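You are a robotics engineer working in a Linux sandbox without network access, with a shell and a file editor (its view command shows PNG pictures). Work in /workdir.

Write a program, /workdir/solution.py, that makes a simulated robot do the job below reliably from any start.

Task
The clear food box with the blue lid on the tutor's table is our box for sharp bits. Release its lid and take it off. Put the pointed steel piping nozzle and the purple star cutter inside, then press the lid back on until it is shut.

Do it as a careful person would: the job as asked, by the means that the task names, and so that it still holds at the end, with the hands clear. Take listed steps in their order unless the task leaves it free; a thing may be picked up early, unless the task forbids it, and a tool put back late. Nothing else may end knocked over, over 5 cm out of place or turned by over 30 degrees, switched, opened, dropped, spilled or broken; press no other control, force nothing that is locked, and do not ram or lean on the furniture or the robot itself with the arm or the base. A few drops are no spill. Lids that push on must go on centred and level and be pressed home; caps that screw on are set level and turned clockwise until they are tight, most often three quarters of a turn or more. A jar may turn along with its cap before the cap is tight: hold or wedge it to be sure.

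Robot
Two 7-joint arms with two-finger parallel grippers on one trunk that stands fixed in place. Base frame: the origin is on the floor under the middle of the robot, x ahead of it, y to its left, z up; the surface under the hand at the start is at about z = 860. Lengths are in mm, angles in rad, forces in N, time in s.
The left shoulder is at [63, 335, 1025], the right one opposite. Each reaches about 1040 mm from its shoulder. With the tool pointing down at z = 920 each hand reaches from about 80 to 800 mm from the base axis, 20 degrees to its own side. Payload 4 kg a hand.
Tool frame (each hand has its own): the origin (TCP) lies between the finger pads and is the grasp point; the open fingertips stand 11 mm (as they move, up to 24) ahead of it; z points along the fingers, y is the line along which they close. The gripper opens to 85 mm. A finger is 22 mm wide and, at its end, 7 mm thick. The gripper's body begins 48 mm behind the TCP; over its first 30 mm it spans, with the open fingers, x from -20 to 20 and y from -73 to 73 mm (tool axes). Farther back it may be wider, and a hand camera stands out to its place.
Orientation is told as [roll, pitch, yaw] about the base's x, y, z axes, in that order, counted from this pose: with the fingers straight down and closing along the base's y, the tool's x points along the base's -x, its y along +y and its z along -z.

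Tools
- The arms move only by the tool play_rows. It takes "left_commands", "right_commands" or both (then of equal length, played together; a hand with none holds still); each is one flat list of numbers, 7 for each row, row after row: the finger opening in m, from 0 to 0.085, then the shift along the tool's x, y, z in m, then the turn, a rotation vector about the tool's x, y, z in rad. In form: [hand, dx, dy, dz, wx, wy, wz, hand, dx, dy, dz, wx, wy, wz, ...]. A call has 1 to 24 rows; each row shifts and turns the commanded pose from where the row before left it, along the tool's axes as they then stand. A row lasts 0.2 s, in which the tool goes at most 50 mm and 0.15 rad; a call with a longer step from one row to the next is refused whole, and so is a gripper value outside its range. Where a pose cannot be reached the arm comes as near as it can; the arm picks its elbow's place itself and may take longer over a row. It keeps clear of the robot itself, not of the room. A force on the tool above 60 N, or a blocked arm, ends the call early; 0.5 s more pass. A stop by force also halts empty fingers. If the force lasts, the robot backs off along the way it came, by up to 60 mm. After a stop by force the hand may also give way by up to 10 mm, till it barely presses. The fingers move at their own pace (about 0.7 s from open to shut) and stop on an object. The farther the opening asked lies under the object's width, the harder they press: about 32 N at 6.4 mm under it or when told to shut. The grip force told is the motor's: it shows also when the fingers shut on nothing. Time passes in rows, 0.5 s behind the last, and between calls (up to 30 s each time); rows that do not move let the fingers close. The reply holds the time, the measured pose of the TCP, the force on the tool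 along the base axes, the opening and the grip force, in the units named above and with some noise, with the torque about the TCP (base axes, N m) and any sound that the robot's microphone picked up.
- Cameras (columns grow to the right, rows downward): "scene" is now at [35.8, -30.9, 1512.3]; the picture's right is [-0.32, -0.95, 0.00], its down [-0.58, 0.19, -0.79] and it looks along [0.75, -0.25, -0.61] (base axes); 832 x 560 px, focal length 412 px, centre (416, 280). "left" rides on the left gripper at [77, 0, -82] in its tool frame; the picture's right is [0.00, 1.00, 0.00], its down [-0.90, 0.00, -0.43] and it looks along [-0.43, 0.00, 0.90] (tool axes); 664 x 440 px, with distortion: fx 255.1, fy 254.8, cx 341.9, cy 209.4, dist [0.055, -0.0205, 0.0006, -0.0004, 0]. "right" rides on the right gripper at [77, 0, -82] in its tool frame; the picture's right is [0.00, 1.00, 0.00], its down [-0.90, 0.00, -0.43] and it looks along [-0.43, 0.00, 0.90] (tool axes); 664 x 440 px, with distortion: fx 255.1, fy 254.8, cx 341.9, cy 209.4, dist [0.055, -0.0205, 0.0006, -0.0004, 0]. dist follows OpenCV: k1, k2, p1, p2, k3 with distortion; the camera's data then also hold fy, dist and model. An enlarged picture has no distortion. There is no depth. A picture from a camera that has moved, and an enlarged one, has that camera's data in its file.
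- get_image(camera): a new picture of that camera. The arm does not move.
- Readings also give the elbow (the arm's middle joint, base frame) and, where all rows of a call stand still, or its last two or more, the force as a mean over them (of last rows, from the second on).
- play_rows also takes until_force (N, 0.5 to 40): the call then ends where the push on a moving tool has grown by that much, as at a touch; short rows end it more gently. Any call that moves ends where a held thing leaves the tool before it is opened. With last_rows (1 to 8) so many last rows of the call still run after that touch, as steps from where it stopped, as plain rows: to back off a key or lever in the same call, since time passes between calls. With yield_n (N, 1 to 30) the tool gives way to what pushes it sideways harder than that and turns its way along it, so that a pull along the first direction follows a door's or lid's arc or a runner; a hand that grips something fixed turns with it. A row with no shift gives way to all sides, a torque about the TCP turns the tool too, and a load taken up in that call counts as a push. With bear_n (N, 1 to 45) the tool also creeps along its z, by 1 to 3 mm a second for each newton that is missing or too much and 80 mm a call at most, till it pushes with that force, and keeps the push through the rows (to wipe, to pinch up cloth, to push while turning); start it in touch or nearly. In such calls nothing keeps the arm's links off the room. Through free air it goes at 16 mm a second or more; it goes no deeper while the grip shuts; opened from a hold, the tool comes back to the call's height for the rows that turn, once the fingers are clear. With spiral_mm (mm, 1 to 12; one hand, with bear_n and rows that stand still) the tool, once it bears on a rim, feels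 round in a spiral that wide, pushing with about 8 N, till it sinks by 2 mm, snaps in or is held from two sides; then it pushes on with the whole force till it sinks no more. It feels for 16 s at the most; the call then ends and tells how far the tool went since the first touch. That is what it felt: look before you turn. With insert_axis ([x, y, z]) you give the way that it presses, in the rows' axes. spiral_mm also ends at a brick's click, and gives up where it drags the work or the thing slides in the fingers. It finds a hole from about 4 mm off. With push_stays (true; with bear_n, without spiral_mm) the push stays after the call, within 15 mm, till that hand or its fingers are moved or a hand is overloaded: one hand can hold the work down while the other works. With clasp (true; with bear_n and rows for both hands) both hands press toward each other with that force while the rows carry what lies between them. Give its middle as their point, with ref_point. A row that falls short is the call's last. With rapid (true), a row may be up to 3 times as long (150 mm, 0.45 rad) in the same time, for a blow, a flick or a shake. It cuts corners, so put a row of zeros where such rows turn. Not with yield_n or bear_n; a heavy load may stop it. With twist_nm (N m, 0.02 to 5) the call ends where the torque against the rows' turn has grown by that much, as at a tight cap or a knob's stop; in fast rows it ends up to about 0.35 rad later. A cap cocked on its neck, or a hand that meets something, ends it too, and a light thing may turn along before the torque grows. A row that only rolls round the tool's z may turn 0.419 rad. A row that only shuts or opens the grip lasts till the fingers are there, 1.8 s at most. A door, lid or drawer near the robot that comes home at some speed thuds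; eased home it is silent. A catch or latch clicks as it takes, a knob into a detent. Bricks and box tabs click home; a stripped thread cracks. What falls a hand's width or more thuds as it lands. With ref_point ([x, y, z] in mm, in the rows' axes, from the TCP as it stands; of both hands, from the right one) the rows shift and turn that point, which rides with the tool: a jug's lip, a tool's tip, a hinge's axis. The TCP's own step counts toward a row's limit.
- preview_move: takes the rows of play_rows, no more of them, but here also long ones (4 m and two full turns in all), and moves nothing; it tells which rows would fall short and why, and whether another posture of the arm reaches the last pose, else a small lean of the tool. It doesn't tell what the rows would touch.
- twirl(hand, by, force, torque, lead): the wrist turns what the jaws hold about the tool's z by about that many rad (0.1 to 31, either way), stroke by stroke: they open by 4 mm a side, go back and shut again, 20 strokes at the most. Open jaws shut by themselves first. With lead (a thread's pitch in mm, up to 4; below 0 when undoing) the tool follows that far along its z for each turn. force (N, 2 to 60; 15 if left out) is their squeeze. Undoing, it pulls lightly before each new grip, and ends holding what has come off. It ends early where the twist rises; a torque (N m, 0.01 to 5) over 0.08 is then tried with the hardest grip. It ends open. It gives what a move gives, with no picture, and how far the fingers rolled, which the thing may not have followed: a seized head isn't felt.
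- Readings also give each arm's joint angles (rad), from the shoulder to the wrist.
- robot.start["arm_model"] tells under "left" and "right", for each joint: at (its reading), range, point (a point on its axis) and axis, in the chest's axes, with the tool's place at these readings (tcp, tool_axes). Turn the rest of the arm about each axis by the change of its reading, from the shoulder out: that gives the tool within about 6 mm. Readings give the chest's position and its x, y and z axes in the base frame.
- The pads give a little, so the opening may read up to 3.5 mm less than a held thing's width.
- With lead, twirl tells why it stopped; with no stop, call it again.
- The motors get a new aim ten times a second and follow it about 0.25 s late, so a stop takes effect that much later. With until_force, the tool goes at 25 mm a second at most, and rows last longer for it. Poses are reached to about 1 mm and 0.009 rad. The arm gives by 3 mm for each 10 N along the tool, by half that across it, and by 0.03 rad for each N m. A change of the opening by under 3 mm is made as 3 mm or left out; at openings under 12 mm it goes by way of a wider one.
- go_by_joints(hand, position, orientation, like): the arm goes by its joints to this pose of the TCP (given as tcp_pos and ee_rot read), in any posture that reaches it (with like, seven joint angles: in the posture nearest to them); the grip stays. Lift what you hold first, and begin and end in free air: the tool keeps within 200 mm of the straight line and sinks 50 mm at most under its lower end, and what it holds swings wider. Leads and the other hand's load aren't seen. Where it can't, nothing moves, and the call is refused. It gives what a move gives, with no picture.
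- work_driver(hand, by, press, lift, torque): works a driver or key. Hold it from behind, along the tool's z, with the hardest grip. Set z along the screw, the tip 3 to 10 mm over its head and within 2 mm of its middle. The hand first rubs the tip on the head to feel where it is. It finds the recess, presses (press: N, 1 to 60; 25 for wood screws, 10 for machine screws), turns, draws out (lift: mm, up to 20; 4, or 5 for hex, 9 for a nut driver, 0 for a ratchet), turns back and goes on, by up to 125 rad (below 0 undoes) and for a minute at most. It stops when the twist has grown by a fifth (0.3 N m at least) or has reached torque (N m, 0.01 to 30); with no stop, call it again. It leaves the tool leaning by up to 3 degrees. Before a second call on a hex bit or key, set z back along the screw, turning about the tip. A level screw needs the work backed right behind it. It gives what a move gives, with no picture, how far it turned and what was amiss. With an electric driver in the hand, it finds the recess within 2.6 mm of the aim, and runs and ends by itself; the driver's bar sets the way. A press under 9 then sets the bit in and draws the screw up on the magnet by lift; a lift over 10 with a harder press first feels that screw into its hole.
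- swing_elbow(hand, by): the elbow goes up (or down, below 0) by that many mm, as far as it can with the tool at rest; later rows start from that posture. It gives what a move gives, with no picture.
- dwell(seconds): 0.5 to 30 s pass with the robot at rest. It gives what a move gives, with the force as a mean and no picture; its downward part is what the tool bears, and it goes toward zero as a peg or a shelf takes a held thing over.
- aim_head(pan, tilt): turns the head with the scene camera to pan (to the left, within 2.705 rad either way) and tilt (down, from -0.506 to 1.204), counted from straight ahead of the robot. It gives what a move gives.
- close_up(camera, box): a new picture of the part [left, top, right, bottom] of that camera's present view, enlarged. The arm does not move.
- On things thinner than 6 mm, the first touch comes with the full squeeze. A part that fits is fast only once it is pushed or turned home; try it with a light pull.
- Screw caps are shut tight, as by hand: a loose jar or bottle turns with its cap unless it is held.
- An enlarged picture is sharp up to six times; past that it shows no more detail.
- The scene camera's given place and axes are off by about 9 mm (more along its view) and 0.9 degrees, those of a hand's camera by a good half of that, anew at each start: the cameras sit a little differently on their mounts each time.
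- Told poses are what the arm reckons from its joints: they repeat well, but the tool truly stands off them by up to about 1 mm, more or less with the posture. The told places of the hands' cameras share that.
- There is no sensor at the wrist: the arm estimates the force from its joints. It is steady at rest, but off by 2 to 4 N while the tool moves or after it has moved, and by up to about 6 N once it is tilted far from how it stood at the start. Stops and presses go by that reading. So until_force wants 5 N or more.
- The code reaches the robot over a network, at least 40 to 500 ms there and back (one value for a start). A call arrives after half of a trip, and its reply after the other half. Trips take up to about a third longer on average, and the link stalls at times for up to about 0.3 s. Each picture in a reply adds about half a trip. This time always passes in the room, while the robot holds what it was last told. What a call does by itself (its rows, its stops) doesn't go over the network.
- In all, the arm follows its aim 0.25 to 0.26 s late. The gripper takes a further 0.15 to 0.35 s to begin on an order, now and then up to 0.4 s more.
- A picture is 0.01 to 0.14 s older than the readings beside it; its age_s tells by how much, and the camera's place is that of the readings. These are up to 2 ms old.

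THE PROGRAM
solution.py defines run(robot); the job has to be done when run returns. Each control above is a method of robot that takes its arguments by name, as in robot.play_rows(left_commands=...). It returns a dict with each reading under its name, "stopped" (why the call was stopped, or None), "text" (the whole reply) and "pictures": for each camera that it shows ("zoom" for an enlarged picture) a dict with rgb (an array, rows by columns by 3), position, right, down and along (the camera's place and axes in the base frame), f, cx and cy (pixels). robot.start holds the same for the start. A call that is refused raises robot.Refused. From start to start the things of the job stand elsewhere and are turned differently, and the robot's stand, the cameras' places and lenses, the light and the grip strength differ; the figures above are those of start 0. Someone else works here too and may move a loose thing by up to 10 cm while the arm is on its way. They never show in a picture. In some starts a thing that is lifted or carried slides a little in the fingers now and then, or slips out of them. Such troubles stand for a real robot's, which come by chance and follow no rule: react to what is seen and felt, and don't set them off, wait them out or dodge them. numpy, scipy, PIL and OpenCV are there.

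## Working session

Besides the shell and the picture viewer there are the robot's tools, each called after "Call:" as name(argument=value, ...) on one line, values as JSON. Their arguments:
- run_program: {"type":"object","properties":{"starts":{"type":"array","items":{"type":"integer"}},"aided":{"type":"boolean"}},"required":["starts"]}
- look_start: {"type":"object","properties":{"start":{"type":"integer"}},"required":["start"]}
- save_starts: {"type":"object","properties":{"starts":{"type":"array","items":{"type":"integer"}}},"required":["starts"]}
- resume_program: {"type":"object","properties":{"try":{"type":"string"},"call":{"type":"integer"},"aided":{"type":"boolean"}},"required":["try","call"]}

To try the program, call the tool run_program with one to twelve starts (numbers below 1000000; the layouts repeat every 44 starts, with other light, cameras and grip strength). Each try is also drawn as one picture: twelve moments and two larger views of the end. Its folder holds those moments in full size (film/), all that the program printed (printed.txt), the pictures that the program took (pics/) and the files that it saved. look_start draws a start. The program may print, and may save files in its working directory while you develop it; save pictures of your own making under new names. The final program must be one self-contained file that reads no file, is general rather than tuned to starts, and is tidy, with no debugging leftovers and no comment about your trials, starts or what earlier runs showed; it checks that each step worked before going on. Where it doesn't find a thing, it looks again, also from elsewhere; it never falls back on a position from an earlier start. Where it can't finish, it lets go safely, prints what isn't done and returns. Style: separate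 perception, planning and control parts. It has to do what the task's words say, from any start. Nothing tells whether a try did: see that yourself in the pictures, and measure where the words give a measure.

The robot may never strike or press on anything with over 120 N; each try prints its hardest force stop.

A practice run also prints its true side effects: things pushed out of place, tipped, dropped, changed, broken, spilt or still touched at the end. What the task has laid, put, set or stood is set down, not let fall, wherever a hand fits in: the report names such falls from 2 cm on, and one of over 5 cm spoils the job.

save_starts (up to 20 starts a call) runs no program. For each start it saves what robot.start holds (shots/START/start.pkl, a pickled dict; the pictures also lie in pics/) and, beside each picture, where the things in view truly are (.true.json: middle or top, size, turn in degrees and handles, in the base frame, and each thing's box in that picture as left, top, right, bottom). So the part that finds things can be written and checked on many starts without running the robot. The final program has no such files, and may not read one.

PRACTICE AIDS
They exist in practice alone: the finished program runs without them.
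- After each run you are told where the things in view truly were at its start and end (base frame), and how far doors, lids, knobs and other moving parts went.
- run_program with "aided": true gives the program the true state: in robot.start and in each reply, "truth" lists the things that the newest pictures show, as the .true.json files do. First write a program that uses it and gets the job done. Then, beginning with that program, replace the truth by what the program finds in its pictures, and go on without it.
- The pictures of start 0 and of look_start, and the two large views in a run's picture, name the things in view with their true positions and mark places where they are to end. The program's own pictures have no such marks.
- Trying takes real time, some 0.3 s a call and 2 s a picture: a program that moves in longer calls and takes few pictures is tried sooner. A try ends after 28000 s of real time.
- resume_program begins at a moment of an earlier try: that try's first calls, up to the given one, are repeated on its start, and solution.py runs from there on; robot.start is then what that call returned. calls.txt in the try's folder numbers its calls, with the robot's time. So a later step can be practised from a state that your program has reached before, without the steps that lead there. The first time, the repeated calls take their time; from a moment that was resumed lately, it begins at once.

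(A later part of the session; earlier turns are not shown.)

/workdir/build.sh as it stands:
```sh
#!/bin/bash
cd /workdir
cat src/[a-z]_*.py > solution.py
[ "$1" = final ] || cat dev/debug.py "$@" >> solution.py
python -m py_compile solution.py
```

```bash
cd /workdir; sed -n 60,150p runs/055_start88888/calls.txt | cut -c1-200; ls runs/055_start88888/pics | grep png | sed -n 35,70p | tr '\n' ' '; cat dev/debug.py
```

```text
60 123.8 s get_image
61 124.2 s close_up
62 126.8 s play_rows
63 127.1 s get_image
64 127.7 s close_up
65 131.0 s play_rows
66 136.1 s go_by_joints
67 136.4 s get_image
68 137.0 s close_up
69 139.8 s play_rows
70 140.1 s get_image
71 140.5 s close_up
72 143.1 s play_rows
73 147.8 s go_by_joints
74 148.1 s get_image
75 148.6 s close_up
76 151.3 s play_rows
77 151.6 s get_image
78 152.1 s close_up
79 154.6 s play_rows
80 159.9 s go_by_joints
81 160.2 s get_image
82 160.6 s close_up
83 163.4 s play_rows
84 163.7 s get_image
85 164.2 s close_up
86 166.8 s play_rows
87 169.3 s go_by_joints
88 171.6 s go_by_joints
89 171.9 s get_image
90 172.9 s close_up
91 173.8 s close_up
92 177.0 s go_by_joints
93 179.6 s go_by_joints
94 179.8 s get_image
95 180.3 s close_up
96 186.7 s go_by_joints
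97 189.3 s go_by_joints
98 192.5 s go_by_joints
99 194.9 s go_by_joints
100 195.2 s get_image
101 195.7 s close_up
102 198.5 s play_rows
103 198.8 s get_image
104 199.3 s close_up
105 201.9 s play_rows
106 207.3 s go_by_joints
107 207.6 s get_image
108 208.1 s close_up
109 210.8 s play_rows
110 211.1 s get_image
111 211.6 s close_up
112 214.2 s play_rows
113 219.7 s go_by_joints
114 220.0 s get_image
115 220.5 s close_up
116 223.3 s play_rows
117 223.6 s get_image
118 224.1 s close_up
119 226.9 s play_rows
120 231.7 s go_by_joints
121 232.0 s get_image
122 232.5 s close_up
123 235.8 s play_rows
124 236.1 s get_image
125 236.6 s close_up
126 239.2 s play_rows
127 241.6 s go_by_joints
128 244.2 s go_by_joints
129 244.4 s get_image
130 245.4 s close_up
131 246.0 s close_up
132 249.4 s go_by_joints
133 252.7 s go_by_joints
134 253.1 s get_image
135 253.6 s close_up
136 261.8 s go_by_joints
137 264.4 s go_by_joints
138 267.4 s go_by_joints
139 270.3 s go_by_joints
140 270.6 s get_image
141 271.1 s close_up
142 273.7 s play_rows
143 274.0 s get_image
144 274.6 s close_up
145 275.8 s play_rows
146 278.8 s play_rows
147 280.6 s play_rows
148 282.6 s play_rows
149 284.6 s play_rows
150 285.6 s play_rows
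084_zoom.png 087_left.png 088_zoom.png 092_left.png 093_zoom.png 095_left.png 096_zoom.png 1000_zoom.png 1001_zoom.png 1002_zoom.png 1003_zoom.png 1006_right.png 1007_zoom.png 100_left.png 1012_left.png 1013_zoom.png 1016_left.png 1017_zoom.png 101_zoom.png 1020_left.png 1021_zoom.png 1024_left.png 1025_zoom.png 1029_scene.png 1030_zoom.png 1031_zoom.png 1032_zoom.png 1033_zoom.png 1036_right.png 1037_zoom.png 103_left.png 1042_left.png 1043_zoom.png 1044_zoom.png 1045_zoom.png 1048_left.png 

# ---- development only
import builtins, time, traceback, sys
np.set_printoptions(suppress=True, precision=1, linewidth=200)
_log = open('log.txt', 'w')
_clock = [0.0]
def log(*a): builtins.print('%6.1f' % _clock[0], *a, file=_log, flush=True)
def print(*a):
    log('PRINT', *a); builtins.print(str(a[0])[:150])
def fmt(T):
    if T is None: return 'None'
    return '(%.1f %.1f %.1f y%.1f t%.1f)' % (*T[:3, 3], np.degrees(yaw_of(T)), np.degrees(tilt_of(T)))
_truth = {}
_NAMES = {'food box': 'box', 'used piping nozzle': 'nozzle', 'star cookie cutter': 'star', 'lid': 'lid'}
_ncall = [0]
_call = Body.call
def call(self, control, **kw):
    reply = _call(self, control, **kw); _clock[0] = reply.get('clock', _clock[0]); _ncall[0] += 1
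    T = reply.get('truth')
    if T:
        for t in (T.get('things', T) if isinstance(T, dict) else T):
            if t['name'] in _NAMES: _truth[_NAMES[t['name']]] = (t['centre'], t.get('yaw'), t.get('tilt'), round(_clock[0]))
    h = kw.get('hand') or next((x for x in HANDS if x + '_commands' in kw), None)
    extra = [l for l in reply['text'].split('\n') if not l.startswith(('left_', 'right_', 'chest', 'head ', 'clock', 'stopped')) and 'allow a turn' not in l and l.strip()]
    if h:
        log('   #%d' % _ncall[0], control[:4], h[0], len(kw.get(h + '_commands', [])) // 7, {k: v for k, v in kw.items() if k in ('until_force', 'bear_n')} or '', reply[h + '_tcp_pos'], reply[h + '_ee_rot'], 'F', reply[h + '_contact_force'], 'M', reply[h + '_moment'], 'gap', reply[h + '_finger_gap'], ('STOP ' + reply['stopped'][:90]) if reply['stopped'] else '', [e[:120] for e in extra] or '')
    return reply
Body.call = call
def wrap(cls, name, show=None):
    f = getattr(cls, name)
    def g(self, *a, **k):
        if show is None: log('>>', name, *[x for x in a if isinstance(x, str)], '#%d' % _ncall[0])
        r = f(self, *a, **k)
        if show: show(self, r, *a, **k)
        return r
    setattr(cls, name, g)
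for _n in 'hook_lid seat_lid open_box make_room take_lid park_lid lay_lid_down put_lid_on press_lid slide prepare_route set_aside put_in let_go search survey set_down'.split(): wrap(Job, _n)
wrap(Tracker, 'locate', lambda s, r, name, view: log(' = ', name, view.camera, r and fmt(getattr(s.scene, name)), 'TIPPED' if name in s.scene.tipped else '', 'truth', _truth.get(name)))
wrap(Tracker, 'lid_in_hand', lambda s, r, hand, grip: log(' =  in hand', step_of(grip @ inverse(r)) * [1, 1, 1, 57.3, 57.3, 57.3], fmt(s.body.tool(hand) @ inverse(r)), _truth.get('lid')))
wrap(Job, 'begin', lambda s, r, *a, **k: log(' -  plan', r.hand, 'cost %.1f' % r.cost, fmt(r.spot), r.postures[0].round(2).tolist(), s.body.posture(r.hand).round(2).tolist()))
_solve = solve_mount
def solve_mount(*a):
    r = _solve(*a); log(' =  mount', step_of(r[0]) * [1, 1, 1, 1000, 1000, 1000], fmt(r[1]), 'misfit %.2f' % r[2], [round(float(s.support), 2) for s in a[0]], _truth.get('lid')); return r
_fit = fit_outline
_spot_box = spot_box
def spot_box(*a):
    r = _spot_box(*a); _supports.append(round(float(r[1]), 2)); return r
def fit_outline(view, image, shape, *a, **k):
    r = _fit(view, image, shape, *a, **k); _supports.append(round(float(r.support), 2)); return r
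_supports = []
for _n in ('lid', 'box', 'star'):
    def _show(s, r, *a, _n=_n, **k):
        log('      fit', _n, _supports[-3:]); _supports.clear()
    wrap(Eyes, _n, _show)
_meet = meeting_point
def meeting_point(rays):
    r = _meet(rays); log('      icing', r[0], '%.1f' % r[1]); return r
import pickle, copy
_meta = []
_vinit = View.__init__
def _vi(self, camera, picture, *a):
    _vinit(self, camera, picture, *a); self.key = int(np.asarray(picture['rgb']).astype(np.int64).sum())
    if _meta and _open[0]: _meta[-1]['zoom_keys'].append(self.key)
View.__init__ = _vi
_open = [False]
def _record(kind, eyes, view, **kw):
    sc = eyes.scene
    _meta.append(dict(kind=kind, key=view.key, zoom_keys=[], camera=view.camera, told=view.told, f=view.f, mount=eyes.mounts[view.camera], scene=dict(vars(sc)), truth=copy.deepcopy(_truth), t=_clock[0], **kw))
    pickle.dump(_meta, open('meta.pkl', 'wb'))
for _n in ('lid', 'box', 'star', 'icing'):
    def _mk(_n, f):
        def g(self, view, *a):
            _record(_n, self, view, args=a if _n != 'star' else (0,)); _open[0] = True
            try: return f(self, view, *a)
            finally:
                _open[0] = False; pickle.dump(_meta, open('meta.pkl', 'wb'))
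        return g
    setattr(Eyes, _n, _mk(_n, getattr(Eyes, _n)))
_run = run
def run(robot):
    t = time.process_time()
    try: _run(robot)
    except BaseException:
        log(traceback.format_exc()); raise
    log('END cpu %.0f calls %d' % (time.process_time() - t, _ncall[0]))
```

```bash
cd /workdir; cat dev/mont.py; P=runs/055_start88888/pics; ./py dev/mont.py /tmp/m.png 3 0.7 $P/075_left.png $P/076_zoom.png $P/079_zoom.png $P/083_left.png $P/084_zoom.png $P/088_zoom.png $P/093_zoom.png $P/096_zoom.png $P/101_zoom.png; sed -n 1,60p runs/055_start88888/calls.txt | tr '\n' ';'
```

```text
import sys,cv2,numpy as np
def montage(files,cols,scale,out):
    import os
    if os.path.exists(out): os.remove(out)
    ims=[cv2.resize(cv2.imread(f),None,fx=scale,fy=scale,interpolation=cv2.INTER_AREA) for f in files]
    h=max(i.shape[0] for i in ims);w=max(i.shape[1] for i in ims)
    rows=(len(ims)+cols-1)//cols
    M=np.zeros((rows*h,cols*w,3),np.uint8)
    for k,i in enumerate(ims):
        M[k//cols*h:k//cols*h+i.shape[0],k%cols*w:k%cols*w+i.shape[1]]=i
    cv2.imwrite(out,M)
if __name__=='__main__':
    montage(sys.argv[4:],int(sys.argv[2]),float(sys.argv[3]),sys.argv[1])
1 4.6 s go_by_joints;2 9.3 s go_by_joints;3 13.9 s go_by_joints;4 18.6 s go_by_joints;5 20.0 s aim_head;6 20.3 s get_image;7 21.7 s get_image;8 22.6 s close_up;9 26.1 s go_by_joints;10 29.2 s go_by_joints;11 30.2 s play_rows;12 30.4 s get_image;13 31.3 s close_up;14 36.1 s play_rows;15 36.4 s get_image;16 37.2 s close_up;17 38.8 s play_rows;18 39.1 s get_image;19 44.4 s play_rows;20 44.7 s get_image;21 48.5 s go_by_joints;22 51.3 s go_by_joints;23 54.1 s go_by_joints;24 57.4 s go_by_joints;25 59.2 s play_rows;26 59.5 s get_image;27 60.3 s close_up;28 65.1 s play_rows;29 65.3 s get_image;30 66.3 s close_up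;31 67.9 s play_rows;32 68.2 s get_image;33 73.5 s play_rows;34 73.9 s get_image;35 77.3 s go_by_joints;36 80.0 s go_by_joints;37 80.2 s get_image;38 81.1 s close_up;39 82.6 s aim_head;40 82.9 s get_image;41 84.2 s get_image;42 85.3 s close_up;43 85.9 s close_up;44 88.9 s go_by_joints;45 92.0 s go_by_joints;46 92.3 s get_image;47 92.8 s close_up;48 96.5 s go_by_joints;49 96.8 s get_image;50 98.7 s go_by_joints;51 102.6 s go_by_joints;52 104.0 s go_by_joints;53 107.5 s go_by_joints;54 107.8 s get_image;55 108.3 s close_up;56 116.4 s go_by_joints;57 118.0 s play_rows;58 121.2 s go_by_joints;59 123.5 s go_by_joints;60 123.8 s get_image;
```

View /tmp/m.png

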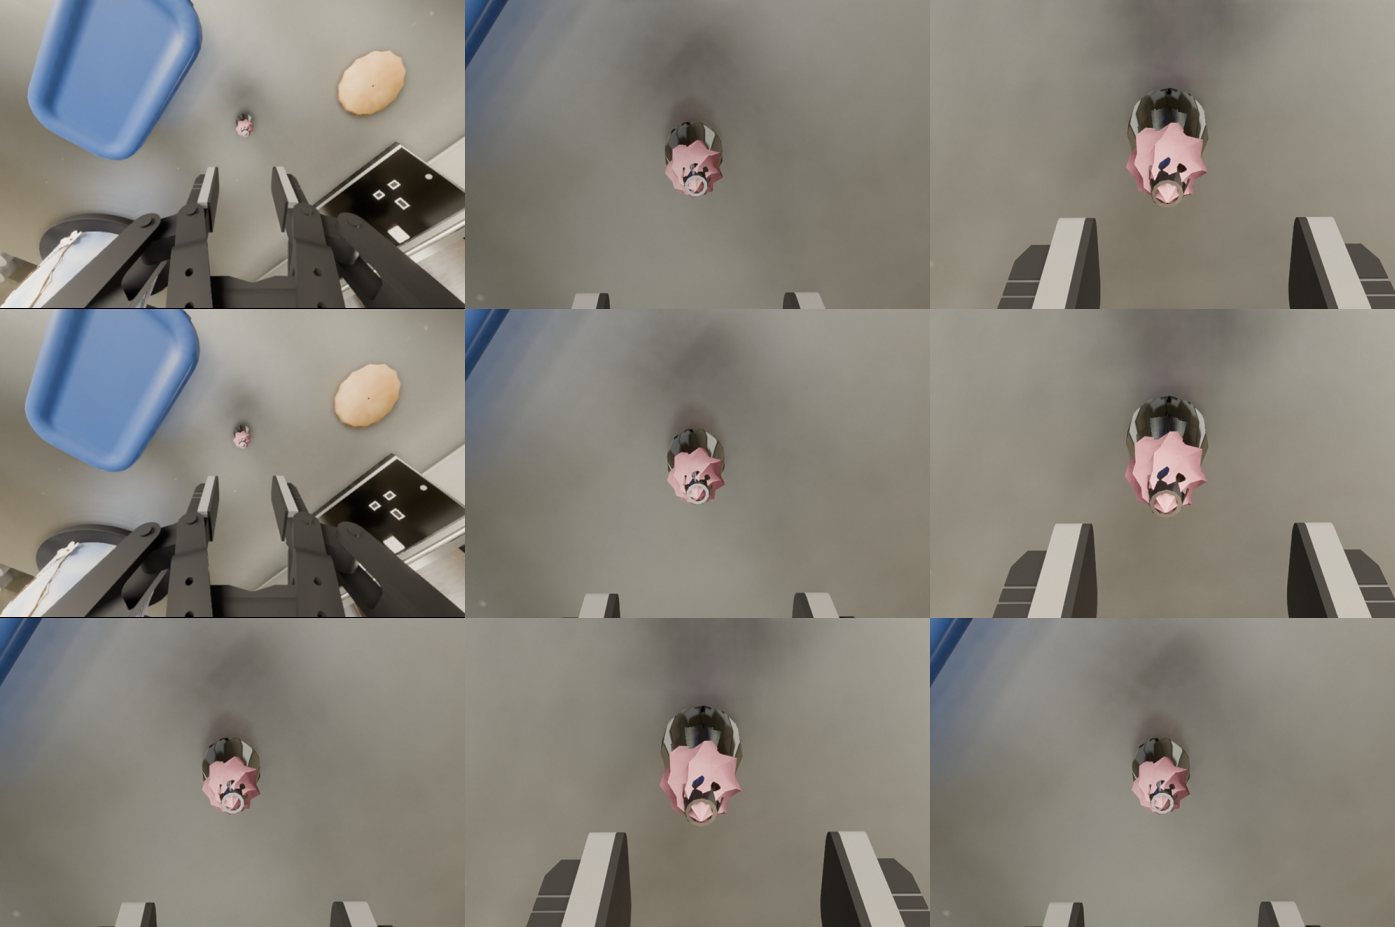

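View /workdir/runs/055_start88888/film.png

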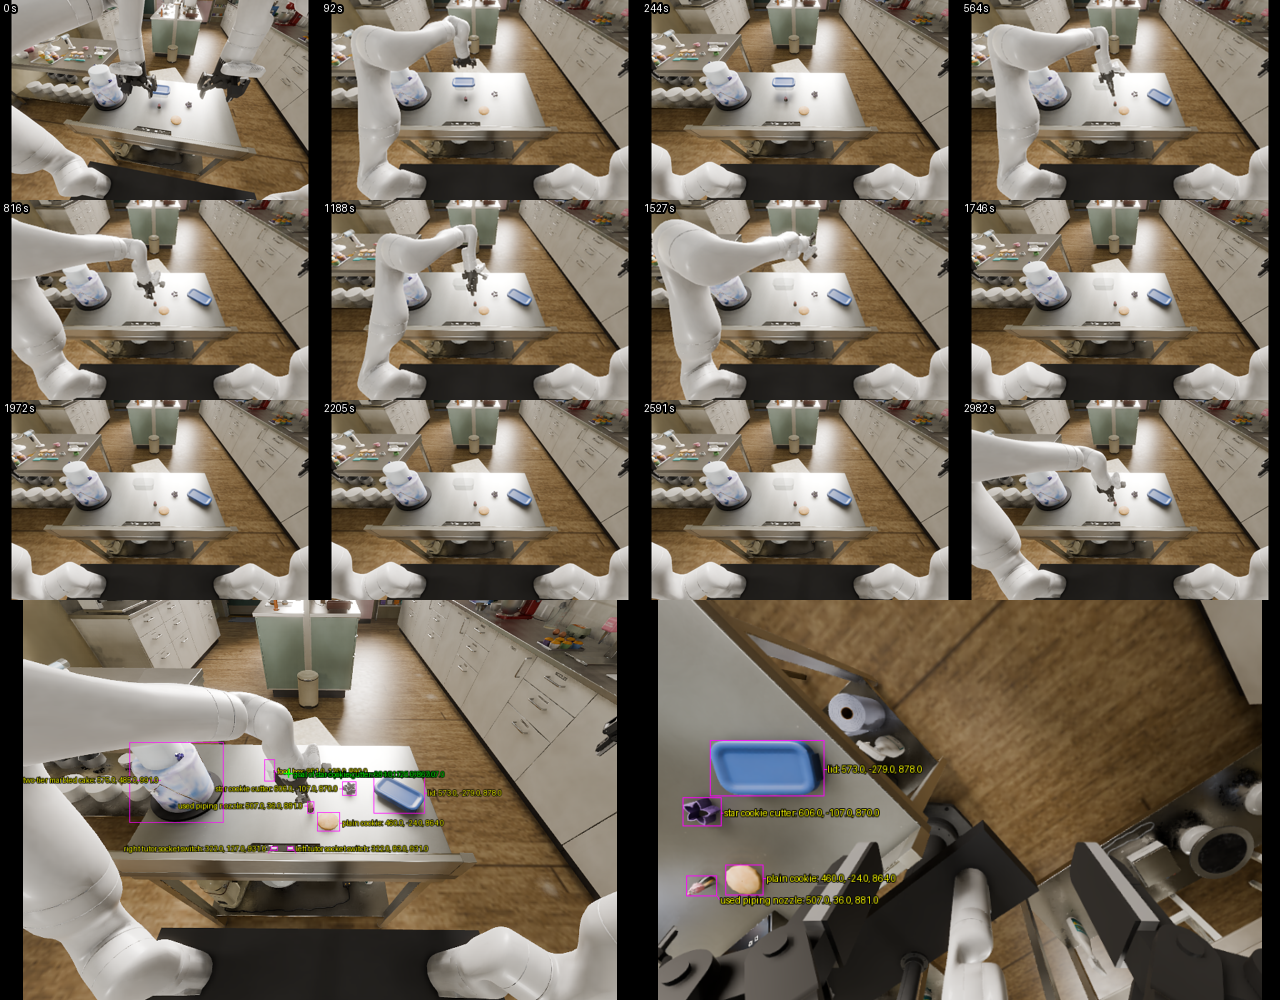

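```bash
cd /workdir; cat > /tmp/att4.py <<'E'
ATTEMPTS = 5
E
./build.sh /tmp/att4.py; grep -n "ICING" src/a_geometry.py; sed -n 318,346p src/b_perception.py
```

```text
167:ICING_Z, LYING_ICING_X, LYING_ICING_Z = 24.5, 15.0, 9.0
    along_x, along_y = np.gradient(distance, step)
    kernel = (along_x + 1j * along_y) ** 2 * (band / band.sum() - 0.5 * beyond / beyond.sum())
    return sum(cv2.matchTemplate(part(chart).astype(np.float32), part(kernel).astype(np.float32), cv2.TM_CCORR)
               for part in (np.real, np.imag))


def spot_box(view, guess, reach, swing, step):
    """The clear box within reach and swing of a guess, by the lines of its flange, and a score."""
    chart = line_chart(view, guess @ shift(z=FLANGE_Z), [reach + 92] * 2, step)
    places = plane_grid([reach] * 2, step)
    best = guess, 0.0
    for yaw in np.linspace(-swing, swing, 2 * int(swing * 50 / step) + 1):
        scores = band_scores(chart, FLANGE, FLANGE_WIDTH, step, yaw)
        if scores.max() > best[1]:
            best = guess @ upright(*places.reshape(-1, 3)[scores.argmax()], yaw), scores.max()
    return best


def spot_stars(view, scene, least, count=1):
    """The places that look most like the star. From straight above only its thin rim is purple."""
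    purple = cv2.dilate(star_colour(view) * off_cake(view, scene), np.ones((3, 3)))
    scores = patch_scores(view, purple, scene.table, STAR_HEIGHT / 2, (27,) * 3, [(-27, -2), (10, 22)], 2.0)
    return peaks(scores, scene.table, 2.0, least, count)


def fit_star(view, rough, shape):
    """Turn a shape until it covers the purple blob near a rough pose best, then fit its outline."""
    around = view.mask([cuboid([-45, 45], [-45, 45], [0, 40])], rough)
    contours = cv2.findContours((star_colour(view) * around > 0.4).astype(np.uint8),
```

Call:
run_program(starts=[88888,31022,456789], aided=true)

```text
start 88888: the program ran to its end; ended at 484 s after 248 calls; force stops 0; side effects: none; picture: runs/056_start88888/film.png
truly, at the start (base frame, mm): food box middle [680.0, 126.0, 890.0], turned 90.0 degrees; used piping nozzle middle [549.0, 104.0, 881.0], turned 86.0 degrees; star cookie cutter middle [606.0, -107.0, 870.0], turned 13.0 degrees; right tutor socket switch middle [322.0, 127.0, 931.0], turned to -7.0 degrees (shut -7.0, open 7.0); left tutor socket switch middle [322.0, 83.0, 931.0], turned to -7.0 degrees (shut -7.0, open 7.0); plain cookie middle [460.0, -24.0, 864.0], turned 90.0 degrees; lid middle [680.0, 126.0, 919.0], turned 90.0 degrees
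truly, at the end (base frame, mm): food box middle [683.0, 128.0, 890.0], turned 89.0 degrees; used piping nozzle middle [685.0, 178.0, 885.0], turned 134.0 degrees; star cookie cutter middle [606.0, -107.0, 870.0], turned 13.0 degrees; two-tier marbled cake middle [575.0, 485.0, 991.0], turned 90.0 degrees; plain cookie middle [460.0, -24.0, 864.0], turned 90.0 degrees; right tutor socket switch middle [322.0, 127.0, 931.0], turned to -7.0 degrees (shut -7.0, open 7.0); left tutor socket switch middle [322.0, 83.0, 931.0], turned to -7.0 degrees (shut -7.0, open 7.0)
truly, parts that move: right tutor socket switch turns from -7 (shut) to 7 (open) degrees: -7 at the start, -7 to -7 on the way, -7 at the end; left tutor socket switch turns from -7 (shut) to 7 (open) degrees: -7 at the start, -7 to -7 on the way, -7 at the end
Trouble: the nozzle does not stay in its place.
Trouble: the nozzle does not stay in its place.
Not done: the star is not in the box, the lid is not shut.

start 31022: the program ran to its end; ended at 354 s after 191 calls; force stops 0; side effects: none; picture: runs/056_start31022/film.png
truly, at the start (base frame, mm): food box middle [680.0, 108.0, 890.0], turned 90.0 degrees; used piping nozzle middle [580.0, 285.0, 881.0], turned 30.0 degrees; star cookie cutter middle [633.0, -286.0, 870.0], turned -44.0 degrees; plain cookie middle [460.0, -42.0, 864.0], turned 90.0 degrees; right tutor socket switch middle [322.0, 127.0, 931.0], turned to -7.0 degrees (shut -7.0, open 7.0); left tutor socket switch middle [322.0, 83.0, 931.0], turned to -7.0 degrees (shut -7.0, open 7.0); lid middle [680.0, 108.0, 919.0], turned 90.0 degrees; two-tier marbled cake middle [575.0, 485.0, 991.0], turned 90.0 degrees
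truly, at the end (base frame, mm): food box middle [692.0, 111.0, 890.0], turned 90.0 degrees; star cookie cutter middle [693.0, 100.0, 874.0], turned -65.0 degrees; lid middle [692.0, 111.0, 919.0], turned 90.0 degrees; plain cookie middle [460.0, -42.0, 864.0], turned 90.0 degrees; right tutor socket switch middle [322.0, 127.0, 931.0], turned to -7.0 degrees (shut -7.0, open 7.0); left tutor socket switch middle [322.0, 83.0, 931.0], turned to -7.0 degrees (shut -7.0, open 7.0); two-tier marbled cake middle [575.0, 485.0, 991.0], turned 90.0 degrees
truly, parts that move: right tutor socket switch turns from -7 (shut) to 7 (open) degrees: -7 at the start, -7 to -7 on the way, -7 at the end; left tutor socket switch turns from -7 (shut) to 7 (open) degrees: -7 at the start, -7 to -7 on the way, -7 at the end
Done: both sharp bits are in the shut box.

start 456789: the program ran to its end; ended at 388 s after 204 calls; force stops 0; side effects: none; picture: runs/056_start456789/film.png
truly, at the start (base frame, mm): food box middle [630.0, -128.0, 890.0], turned 90.0 degrees; used piping nozzle middle [575.0, 98.0, 881.0], turned -176.0 degrees; star cookie cutter middle [519.0, -232.0, 870.0], turned -38.0 degrees; right tutor socket switch middle [272.0, 77.0, 931.0], turned to -7.0 degrees (shut -7.0, open 7.0); left tutor socket switch middle [272.0, 33.0, 931.0], turned to -7.0 degrees (shut -7.0, open 7.0); lid middle [630.0, -128.0, 919.0], turned 90.0 degrees; two-tier marbled cake middle [525.0, 435.0, 991.0], turned 90.0 degrees; plain cookie middle [410.0, -278.0, 864.0], turned 90.0 degrees
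truly, at the end (base frame, mm): food box middle [607.0, 86.0, 890.0], turned 132.0 degrees; used piping nozzle middle [593.0, 135.0, 885.0], turned -111.0 degrees; star cookie cutter middle [628.0, 82.0, 874.0], turned 6.0 degrees; lid middle [607.0, 86.0, 921.0], turned 132.0 degrees; left tutor socket switch middle [272.0, 33.0, 931.0], turned to -7.0 degrees (shut -7.0, open 7.0); right tutor socket switch middle [272.0, 77.0, 931.0], turned to -7.0 degrees (shut -7.0, open 7.0); plain cookie middle [410.0, -278.0, 864.0], turned 90.0 degrees; two-tier marbled cake middle [525.0, 435.0, 991.0], turned 90.0 degrees
truly, parts that move: right tutor socket switch turns from -7 (shut) to 7 (open) degrees: -7 at the start, -7 to -7 on the way, -7 at the end; left tutor socket switch turns from -7 (shut) to 7 (open) degrees: -7 at the start, -7 to -7 on the way, -7 at the end
Not done: the lid is not shut.
```

```bash
cd /workdir; grep -v "#[0-9]* \(go_b\|play\)" runs/056_start88888/log.txt | cut -c1-200 | sed -n 1,140p
```

```text
  20.0 >> survey #6
  20.0       fit lid [0.75, 0.89, 0.75]
  20.0  =  lid scene (675.3 122.9 911.0 y91.4 t0.0)  truth ([680.0, 126.0, 919.0], 90.0, 0, 5)
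  28.8  -  plan left cost 0.7 None [0.65, 0.57, 0.5, 1.09, -0.2, 1.27, -1.32] [0.64, 0.57, 0.48, 1.09, -0.19, 1.27, -1.34]
  29.7       fit lid [1.0, 1.0, 1.0]
  35.6       fit lid [1.0, 1.0, 1.0]
  38.4       fit lid [0.97, 0.97, 0.96]
  43.9       fit lid [0.89, 0.88, 0.89]
  43.9  =  mount [-3.7  0.8 -2.7 -5.7 -1.8  5.6] (680.7 124.8 911.0 y89.8 t0.0) misfit 0.36 [1.0, 1.0, 0.97, 0.89] ([680.0, 126.0, 919.0], 90.0, 0, 44)
  56.0  -  plan right cost 1.1 None [0.56, 0.79, -0.5, 0.8, 0.61, 1.28, 0.41] [0.57, 0.78, -0.49, 0.8, 0.6, 1.28, 0.41]
  57.0       fit lid [1.0, 0.78, 1.0]
  63.0       fit lid [1.0, 1.0, 1.0]
  65.7       fit lid [0.99, 0.99, 0.99]
  71.3       fit lid [0.76, 0.76, 0.76]
  71.3  =  mount [-4.3  1.7 12.5  9.7  4.9 55.1] (679.5 129.0 911.0 y87.2 t0.0) misfit 2.97 [1.0, 1.0, 0.99, 0.76] ([680.0, 126.0, 919.0], 90.0, 0, 71)
  77.7       fit lid [0.75, 0.89, 0.75]
  77.7  =  mount [ -0.6   4.8 -17.4   4.7  -2.8   4. ] (679.6 129.0 911.0 y87.3 t0.0) misfit 2.77 [0.89] ([680.0, 126.0, 919.0], 90.0, 0, 71)
  80.4 >> survey #40
  80.4       fit lid [0.76, 0.9, 0.76]
  80.4  =  lid scene (679.0 128.4 911.0 y91.6 t0.0)  truth ([680.0, 126.0, 919.0], 90.0, 0, 71)
  80.4  =  nozzle scene (550.7 106.4 860.0 y0.0 t0.0)  truth ([549.0, 104.0, 881.0], 86.0, 0, 80)
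  80.4       fit star []
  80.4  =  star scene False  truth ([606.0, -107.0, 870.0], 13.0, 0, 80)
  80.4 >> search star #43
  88.9  -  plan left cost 0.1 None [0.41, 0.65, -0.0, 1.06, 0.19, 1.05, -0.48] [0.4, 0.65, -0.02, 1.06, 0.21, 1.05, -0.49]
  88.9       fit star [0.08, 0.22]
  88.9  =  star left False  truth ([606.0, -107.0, 870.0], 13.0, 0, 89)
  92.6  -  plan left cost 0.4 None [0.16, 0.71, 0.0, 0.94, 0.36, 1.25, -1.02] [0.17, 0.71, 0.02, 0.94, 0.34, 1.24, -1.0]
  92.6       fit star []
  92.6  =  star left False  truth ([606.0, -107.0, 870.0], 13.0, 0, 93)
 103.8  -  plan right cost 0.1 None [0.28, 0.57, 0.0, 1.21, 0.14, 0.96, -0.34] [0.28, 0.57, -0.01, 1.21, 0.15, 0.97, -0.35]
 103.8       fit star [0.88, 0.36]
 103.8  =  star right (608.3 -98.5 860.0 y9.7 t0.0)  truth ([606.0, -107.0, 870.0], 13.0, 0, 104)
 103.8 >> open_box #55
 103.8 >> make_room #55
 103.8 >> set_aside nozzle #55
 119.6  -  plan left cost 0.8 (509.7 36.1 860.0 y0.0 t0.0) [0.43, 0.58, -0.0, 1.18, 0.0, 1.38, 0.47] [0.42, 0.58, -0.02, 1.18, 0.01, 1.38, 0.47]
 119.6  =  nozzle left (554.2 98.4 860.0 y0.0 t0.0)  truth ([549.0, 104.0, 881.0], 86.0, 0, 120)
 123.1       icing [552.3 100.7 885.5] 3.2
 123.1  =  nozzle left (549.4 103.1 860.0 y0.0 t0.0)  truth ([549.0, 104.0, 881.0], 86.0, 0, 123)
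 131.8  -  plan left cost 0.6 (509.7 36.1 860.0 y0.0 t0.0) [0.43, 0.58, -0.0, 1.18, 0.0, 1.38, 0.47] [0.42, 0.58, -0.04, 1.18, 0.02, 1.38, 0.45]
 131.8  =  nozzle left (554.1 98.3 860.0 y0.0 t0.0)  truth ([549.0, 104.0, 881.0], 86.0, 0, 132)
 135.3       icing [552.1 100.7 884.7] 3.0
 135.3  =  nozzle left (549.6 102.9 860.0 y0.0 t0.0)  truth ([549.0, 104.0, 881.0], 86.0, 0, 135)
 145.7  -  plan left cost 0.6 (509.7 36.1 860.0 y0.0 t0.0) [0.43, 0.58, 0.0, 1.18, 0.0, 1.38, 0.47] [0.41, 0.58, -0.03, 1.18, 0.01, 1.38, 0.46]
 145.7  =  nozzle left (553.9 98.2 860.0 y0.0 t0.0)  truth ([549.0, 104.0, 881.0], 86.0, 0, 146)
 149.1       icing [551.6 100.9 883.5] 3.1
 149.1  =  nozzle left (549.7 103.1 860.0 y0.0 t0.0)  truth ([549.0, 104.0, 881.0], 86.0, 0, 149)
 157.3  -  plan left cost 0.6 (509.7 36.1 860.0 y0.0 t0.0) [0.43, 0.58, -0.0, 1.18, 0.0, 1.38, 0.47] [0.42, 0.58, -0.02, 1.18, 0.01, 1.38, 0.46]
 157.3  =  nozzle left (554.1 98.2 860.0 y0.0 t0.0)  truth ([549.0, 104.0, 881.0], 86.0, 0, 157)
 160.7       icing [552.1 100.6 884.7] 3.1
 160.7  =  nozzle left (549.6 102.8 860.0 y0.0 t0.0)  truth ([549.0, 104.0, 881.0], 86.0, 0, 161)
 164.2 PRINT Trouble: the nozzle does not stay in its place.
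 164.2 >> let_go #86
 169.7 >> survey #88
 169.7       fit lid [0.76, 0.91, 0.76]
 169.7  =  lid scene (679.0 128.3 911.0 y91.5 t0.0)  truth ([680.0, 126.0, 919.0], 90.0, 0, 167)
 169.7  =  nozzle scene (549.8 106.3 860.0 y0.0 t0.0)  truth ([549.0, 104.0, 881.0], 86.0, 0, 170)
 169.7       fit star []
 169.7  =  star scene False  truth ([606.0, -107.0, 870.0], 13.0, 0, 170)
 169.7 >> search star #91
 177.8  -  plan right cost 0.2 None [0.59, 0.29, 0.0, 1.64, 0.3, 0.87, -0.74] [0.57, 0.29, -0.02, 1.64, 0.3, 0.87, -0.74]
 177.8       fit star [0.94, 0.17]
 177.8  =  star right (603.2 -107.3 860.0 y9.9 t0.0)  truth ([606.0, -107.0, 870.0], 13.0, 0, 178)
 177.8 >> open_box #95
 177.8 >> make_room #95
 177.8 >> set_aside nozzle #95
 194.6  -  plan left cost 0.8 (509.7 36.1 860.0 y-45.0 t0.0) [0.43, 0.58, -0.0, 1.19, 0.0, 1.37, -0.63] [0.42, 0.57, -0.01, 1.2, 0.01, 1.37, -0.63]
 194.6  =  nozzle left (549.4 102.8 860.0 y0.0 t0.0)  truth ([549.0, 104.0, 881.0], 86.0, 0, 195)
 198.2       icing [548.  101.4 871.4] 3.1
 198.2  =  nozzle left (556.0 97.6 860.0 y0.0 t0.0)  truth ([549.0, 104.0, 881.0], 86.0, 0, 198)
 207.0  -  plan left cost 0.7 (509.7 36.1 860.0 y-45.0 t0.0) [0.44, 0.6, 0.0, 1.15, 0.0, 1.39, -0.64] [0.43, 0.6, -0.0, 1.15, 0.0, 1.39, -0.64]
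 207.0  =  nozzle left (549.7 102.9 860.0 y0.0 t0.0)  truth ([549.0, 104.0, 881.0], 86.0, 0, 207)
 210.6       icing [547.8 101.8 871.3] 3.1
 210.6  =  nozzle left (555.8 97.6 860.0 y0.0 t0.0)  truth ([549.0, 104.0, 881.0], 86.0, 0, 211)
 219.7  -  plan left cost 0.7 (509.7 36.1 860.0 y-45.0 t0.0) [0.44, 0.6, 0.0, 1.15, 0.0, 1.39, -0.64] [0.43, 0.6, 0.0, 1.15, -0.0, 1.39, -0.64]
 219.7  =  nozzle left (549.4 102.9 860.0 y0.0 t0.0)  truth ([549.0, 104.0, 881.0], 86.0, 0, 220)
 223.3       icing [547.3 101.7 870.5] 3.2
 223.3  =  nozzle left (555.7 97.2 860.0 y0.0 t0.0)  truth ([549.0, 104.0, 881.0], 86.0, 0, 223)
 231.9  -  plan left cost 0.7 (509.7 36.1 860.0 y-45.0 t0.0) [0.44, 0.6, 0.0, 1.15, 0.0, 1.39, -0.64] [0.44, 0.6, 0.0, 1.15, 0.0, 1.39, -0.64]
 231.9  =  nozzle left (549.5 102.9 860.0 y0.0 t0.0)  truth ([549.0, 104.0, 881.0], 86.0, 0, 232)
 235.2       icing [547.3 101.8 870.4] 3.2
 235.2  =  nozzle left (555.8 97.4 860.0 y0.0 t0.0)  truth ([549.0, 104.0, 881.0], 86.0, 0, 235)
 238.6 PRINT Trouble: the nozzle does not stay in its place.
 238.6 >> let_go #126
 244.2 >> survey #128
 244.2       fit lid [0.74, 0.89, 0.74]
 244.2  =  lid scene (679.0 128.4 911.0 y91.4 t0.0)  truth ([680.0, 126.0, 919.0], 90.0, 0, 242)
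 244.2  =  nozzle scene (550.0 106.2 860.0 y0.0 t0.0)  truth ([549.0, 104.0, 881.0], 86.0, 0, 244)
 244.2       fit star []
 244.2  =  star scene False  truth ([606.0, -107.0, 870.0], 13.0, 0, 244)
 244.2 >> search star #131
 250.8  -  plan right cost 0.2 None [0.58, 0.27, 0.0, 1.67, 0.3, 0.86, -0.73] [0.56, 0.27, -0.02, 1.67, 0.31, 0.87, -0.75]
 250.8       fit star [0.94, 0.2]
 250.8  =  star right (603.3 -107.7 860.0 y9.6 t0.0)  truth ([606.0, -107.0, 870.0], 13.0, 0, 251)
 250.8 >> open_box #134
 250.8 >> make_room #134
 250.8 >> set_aside nozzle #134
 268.3  -  plan left cost 0.8 (509.7 36.1 860.0 y0.0 t0.0) [0.43, 0.58, -0.0, 1.19, 0.0, 1.37, -1.33] [0.43, 0.58, -0.0, 1.19, 0.0, 1.37, -1.33]
 268.3  =  nozzle left (549.7 102.9 860.0 y0.0 t0.0)  truth ([549.0, 104.0, 881.0], 86.0, 0, 268)
 271.8       icing [549.8 103.  884.9] 0.0
 271.8  =  nozzle left (549.6 103.0 860.0 y0.0 t0.0)  truth ([549.0, 104.0, 881.0], 86.0, 0, 272)
 282.4 >> set_down nozzle #148
 302.3 >> survey #156
 302.3       fit lid [0.74, 0.9, 0.74]
 302.3  =  lid scene (679.0 128.4 911.0 y91.4 t0.0)  truth ([680.0, 126.0, 919.0], 90.0, 0, 300)
 302.3  =  nozzle scene (509.5 37.1 860.0 y0.0 t0.0)  truth ([510.0, 36.0, 881.0], 86.0, 0, 302)
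 302.3       fit star []
 302.3  =  star scene False  truth ([606.0, -107.0, 870.0], 13.0, 0, 302)
 302.3 >> search star #159
 309.0  -  plan right cost 0.2 None [0.58, 0.27, 0.0, 1.67, 0.3, 0.86, -0.73] [0.57, 0.27, -0.01, 1.67, 0.3, 0.86, -0.74]
 309.0       fit star [0.93, 0.22]
 309.0  =  star right (603.7 -107.6 860.0 y9.8 t0.0)  truth ([606.0, -107.0, 870.0], 13.0, 0, 309)
 309.0 >> open_box #162
 318.6  -  plan right cost 0.4 None [0.07, 1.02, 0.0, 1.08, 1.95, -1.32, -1.11] [0.07, 1.02, 0.02, 1.08, 1.93, -1.32, -1.1]
 318.6       fit lid [0.78, 0.79, 0.77]
 318.6  =  lid right (681.0 128.2 911.0 y87.6 t0.0)  truth ([680.0, 126.0, 919.0], 90.0, 0, 319)
 321.5       fit lid [0.74, 0.73, 0.74]
 321.5  =  lid right (681.3 128.3 911.0 y87.9 t0.0)  truth ([680.0, 126.0, 919.0], 90.0, 0, 322)
 340.7  -  plan left cost 1.1 None [0.66, 0.35, 0.0, 2.25, 2.11, 0.59, 2.13] [0.63, 0.35, -0.04, 2.25, 2.1, 0.6, 2.15]
 340.7       fit lid [0.64, 0.64, 0.64]
 340.7  =  lid left (683.3 125.4 911.0 y90.1 t0.0)  truth ([682.0, 127.0, 919.0], 91.0, 0, 341)
 377.5 >> lay_lid_down left #195
 377.5  =  in hand [-0.3 -0.4 -0.2 -1.3  0.2 -0. ] (673.5 126.4 954.8 y-90.0 t13.8) ([670.0, 127.0, 964.0], 90.0, 15, 378)
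 407.4 >> survey #206
 407.4       fit lid [0.93, 0.93, 0.93]
 407.4  =  lid scene (568.2 -279.7 870.0 y-129.9 t0.0)  truth ([575.0, -279.0, 878.0], 50.0, 0, 398)
 407.4       fit box [0.38, 0.38, 0.31]
 407.4  =  box scene (683.3 125.4 860.0 y90.1 t0.0)  truth ([683.0, 128.0, 890.0], 89.0, 0, 407)
 407.4  =  nozzle scene (508.6 37.0 860.0 y0.0 t0.0)  truth ([510.0, 36.0, 881.0], 86.0, 0, 407)
 407.4       fit star []
 407.4  =  star scene False  truth ([606.0, -107.0, 870.0], 13.0, 0, 407)
 407.4 >> search star #211
 417.3  -  plan right cost 0.2 None [0.58, 0.27, 0.0, 1.67, 0.3, 0.86, -0.73] [0.56, 0.27, -0.02, 1.67, 0.31, 0.86, -0.74]
 417.3       fit star [0.95, 0.2]
 417.3  =  star right (603.6 -107.8 860.0 y9.6 t0.0)  truth ([606.0, -107.0, 870.0], 13.0, 0, 417)
 417.3 >> put_in nozzle #215
 433.8  -  plan left cost 1.9 (683.2 175.4 864.0 y-89.9 t0.0) [0.58, 0.57, -0.0, 1.2, 0.0, 1.37, -0.08] [0.56, 0.57, -0.04, 1.2, 0.02, 1.37, -0.09]
 433.8  =  nozzle left (510.8 34.4 860.0 y0.0 t0.0)  truth ([510.0, 36.0, 881.0], 86.0, 0, 434)
 437.3       icing [547.2  13.3 975.2] 9.0
```

```bash
cd /workdir; grep -v "#[0-9]* \(go_b\|play\)" runs/056_start456789/log.txt | grep -v "fit " | cut -c1-170 | sed -n 1,140p
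```

```text
  19.0 >> survey #5
  19.0  =  lid scene (619.6 -136.9 911.0 y89.3 t0.0)  truth ([630.0, -128.0, 919.0], 90.0, 0, 13)
  29.7  -  plan left cost 1.1 None [0.9, 0.74, 0.0, 0.82, 0.34, 1.32, -2.04] [0.91, 0.74, 0.02, 0.82, 0.32, 1.33, -2.02]
  56.5  -  plan right cost 0.6 None [0.13, 0.49, -0.5, 1.26, 0.39, 1.24, 0.46] [0.14, 0.48, -0.47, 1.25, 0.37, 1.23, 0.47]
  78.0 >> survey #37
  78.0  =  lid scene (631.3 -128.5 911.0 y89.8 t0.0)  truth ([630.0, -128.0, 919.0], 90.0, 0, 71)
  78.0  =  nozzle scene (579.1 98.0 860.0 y0.0 t0.0)  truth ([575.0, 98.0, 881.0], -176.0, 0, 78)
  78.0  =  star scene (517.4 -230.4 860.0 y34.0 t0.0)  truth ([519.0, -232.0, 870.0], -38.0, 0, 78)
  78.0 >> open_box #41
  90.0  -  plan right cost 0.9 None [-0.36, 0.97, 0.0, 1.19, -1.0, 1.59, 2.25] [-0.37, 0.97, -0.02, 1.19, -0.99, 1.58, 2.24]
  90.0  =  lid right (631.9 -127.5 911.0 y90.0 t0.0)  truth ([630.0, -128.0, 919.0], 90.0, 0, 90)
  92.8  =  lid right (631.8 -127.5 911.0 y90.0 t0.0)  truth ([630.0, -128.0, 919.0], 90.0, 0, 93)
 109.3  -  plan left cost 0.7 None [0.87, 0.73, -0.5, 1.61, 1.52, 1.18, -0.55] [0.88, 0.72, -0.47, 1.61, 1.5, 1.16, -0.55]
 109.3  =  lid left (630.5 -128.4 911.0 y90.0 t0.0)  truth ([631.0, -127.0, 919.0], 90.0, 0, 109)
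 141.8 >> lay_lid_down left #71
 141.8  =  in hand [-0.7 -0.9  0.4 -0.6  0.5  0. ] (621.3 -128.8 955.1 y-90.0 t14.9) ([619.0, -128.0, 963.0], 90.0, 15, 142)
 165.0 >> survey #81
 165.0  =  lid scene (708.4 -335.3 870.0 y-109.9 t0.0)  truth ([708.0, -334.0, 878.0], 70.0, 0, 158)
 165.0  =  box scene (630.5 -128.4 860.0 y90.0 t0.0)  truth ([632.0, -126.0, 890.0], 90.0, 0, 165)
 165.0  =  nozzle scene (579.0 98.0 860.0 y0.0 t0.0)  truth ([575.0, 98.0, 881.0], -176.0, 0, 165)
 165.0  =  star scene (517.4 -230.4 860.0 y34.1 t0.0)  truth ([519.0, -232.0, 870.0], -38.0, 0, 165)
 165.0 >> put_in nozzle #87
 184.1  -  plan right cost 1.5 (630.5 -78.4 864.0 y90.0 t0.0) [0.65, 0.79, -0.0, 0.82, -0.06, 1.4, 1.3] [0.66, 0.79, 0.03, 0.82, -0.08, 1.4, 1.31]
 184.1  =  nozzle right (576.1 98.2 860.0 y0.0 t0.0)  truth ([575.0, 98.0, 881.0], -176.0, 0, 184)
 187.3       icing [576.3  98.2 883.5] 0.2
 187.3  =  nozzle right (576.4 98.6 860.0 y0.0 t0.0)  truth ([575.0, 98.0, 881.0], -176.0, 0, 187)
 199.0  =  box right (633.8 -125.2 860.0 y90.6 t0.0)  truth ([632.0, -126.0, 890.0], 90.0, 0, 199)
 199.0 >> set_down nozzle #102
 215.0  =  box right (633.3 -125.2 860.0 y90.0 t0.0)  truth ([632.0, -126.0, 890.0], 90.0, 0, 215)
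 215.0  =  nozzle right (635.5 -75.2 864.0 y0.0 t0.0)  truth ([634.0, -76.0, 885.0], -158.0, 0, 215)
 222.6 >> survey #112
 222.6  =  lid scene (708.4 -335.3 870.0 y-109.9 t0.0)  truth ([708.0, -334.0, 878.0], 70.0, 0, 215)
 222.6  =  box scene (633.3 -125.2 860.0 y90.0 t0.0)  truth ([632.0, -126.0, 890.0], 90.0, 0, 223)
 222.6  =  star scene (517.4 -230.4 860.0 y34.1 t0.0)  truth ([519.0, -232.0, 870.0], -38.0, 0, 223)
 222.6 >> put_in star #117
 235.0  -  plan right cost 2.3 (638.3 -141.2 864.0 y-180.0 t0.0) [0.22, 0.41, -0.0, 1.53, -0.0, 1.21, -0.25] [0.2, 0.41, -0.02, 1.52, 0.01, 1.22, -0.26]
 235.0  =  star right (518.5 -230.9 860.0 y34.5 t0.0)  truth ([519.0, -232.0, 870.0], -38.0, 0, 235)
 237.6  =  star right (518.5 -231.0 860.0 y34.5 t0.0)  truth ([519.0, -232.0, 870.0], -38.0, 0, 238)
 249.4  =  box right (634.0 -126.4 860.0 y90.0 t0.0)  truth ([632.0, -126.0, 890.0], 90.0, 0, 249)
 249.4 >> set_down star #131
 265.4  =  box right (634.0 -126.2 860.0 y89.7 t0.0)  truth ([632.0, -126.0, 890.0], 90.0, 0, 265)
 265.4  =  star right (639.1 -141.7 864.0 y-180.0 t0.0)  truth ([639.0, -143.0, 874.0], -36.0, 0, 265)
 271.8 >> survey #141
 271.8  =  lid scene (708.4 -335.3 870.0 y-109.9 t0.0)  truth ([708.0, -334.0, 878.0], 70.0, 0, 265)
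 271.8  =  box scene (634.0 -126.2 860.0 y89.7 t0.0)  truth ([632.0, -126.0, 890.0], 90.0, 0, 272)
 271.8 >> put_lid_on #145
 284.1  -  plan left cost 0.2 None [0.78, 0.71, 0.0, 1.02, 0.24, 1.05, -0.6] [0.77, 0.71, -0.03, 1.02, 0.26, 1.06, -0.61]
 284.1  =  box left (631.0 -127.1 860.0 y89.7 t0.0)  truth ([632.0, -126.0, 890.0], 90.0, 0, 284)
 284.1 >> take_lid #150
 294.6  -  plan left cost 2.4 (631.0 -127.1 913.0 y-90.3 t0.0) [0.85, 0.98, -0.5, 1.21, 1.66, 0.88, -0.21] [0.87, 0.98, -0.46, 1.21, 1.63, 0.86, -0.2]
 294.6  =  lid left (706.7 -336.2 870.0 y-110.1 t0.0)  truth ([708.0, -334.0, 878.0], 70.0, 0, 295)
 306.2  =  in hand [-0.6 -0.6 -0.5 -0.7  0.2  0. ] (710.9 -337.7 883.3 y-110.2 t0.9) ([711.0, -336.0, 893.0], 69.0, 0, 306)
 312.2  =  in hand [-1.1  0.1 -0.3  0.2  0.4 -0. ] (621.9 -126.6 956.9 y-90.2 t15.8) ([618.0, -126.0, 965.0], 89.0, 16, 312)
 312.2 >> hook_lid #165
 318.5 >> seat_lid left #168
 335.8 >> survey #175
 335.8  =  lid scene (628.8 -128.9 915.4 y-91.8 t6.2)  truth ([626.0, -128.0, 925.0], 88.0, 6, 329)
 335.8 >> press_lid #177
 342.6  -  plan right cost 0.3 None [0.34, 0.59, -0.0, 1.03, -0.0, 1.37, 0.01] [0.33, 0.58, -0.02, 1.04, 0.01, 1.37, 0.0]
 342.6  =  lid right (628.1 -128.3 916.1 y-91.6 t5.5)  truth ([626.0, -128.0, 925.0], 88.0, 6, 343)
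 342.6 >> park_lid #181
 342.6 >> take_lid #181
 356.8  -  plan left cost 1.8 (606.1 85.1 870.0 y-70.0 t0.0) [0.92, 0.74, -0.5, 1.74, 1.65, 1.24, -0.76] [0.94, 0.73, -0.46, 1.74, 1.64, 1.23, -0.76]
 356.8  =  lid left (626.1 -130.6 915.5 y-90.1 t4.8)  truth ([626.0, -128.0, 925.0], 88.0, 6, 357)
 359.8  =  lid left (625.8 -129.8 916.2 y-92.2 t5.2)  truth ([626.0, -128.0, 925.0], 88.0, 6, 360)
 373.5 >> lay_lid_down left #196
 373.5  =  in hand [-1.2 -4.  -3.3 -7.6  1.3  0. ] (619.2 -128.3 953.3 y-92.0 t8.0) ([619.0, -128.0, 961.0], 90.0, 9, 374)
 387.7 PRINT Not done: the lid is not shut.
 387.7 END cpu 45 calls 204
```

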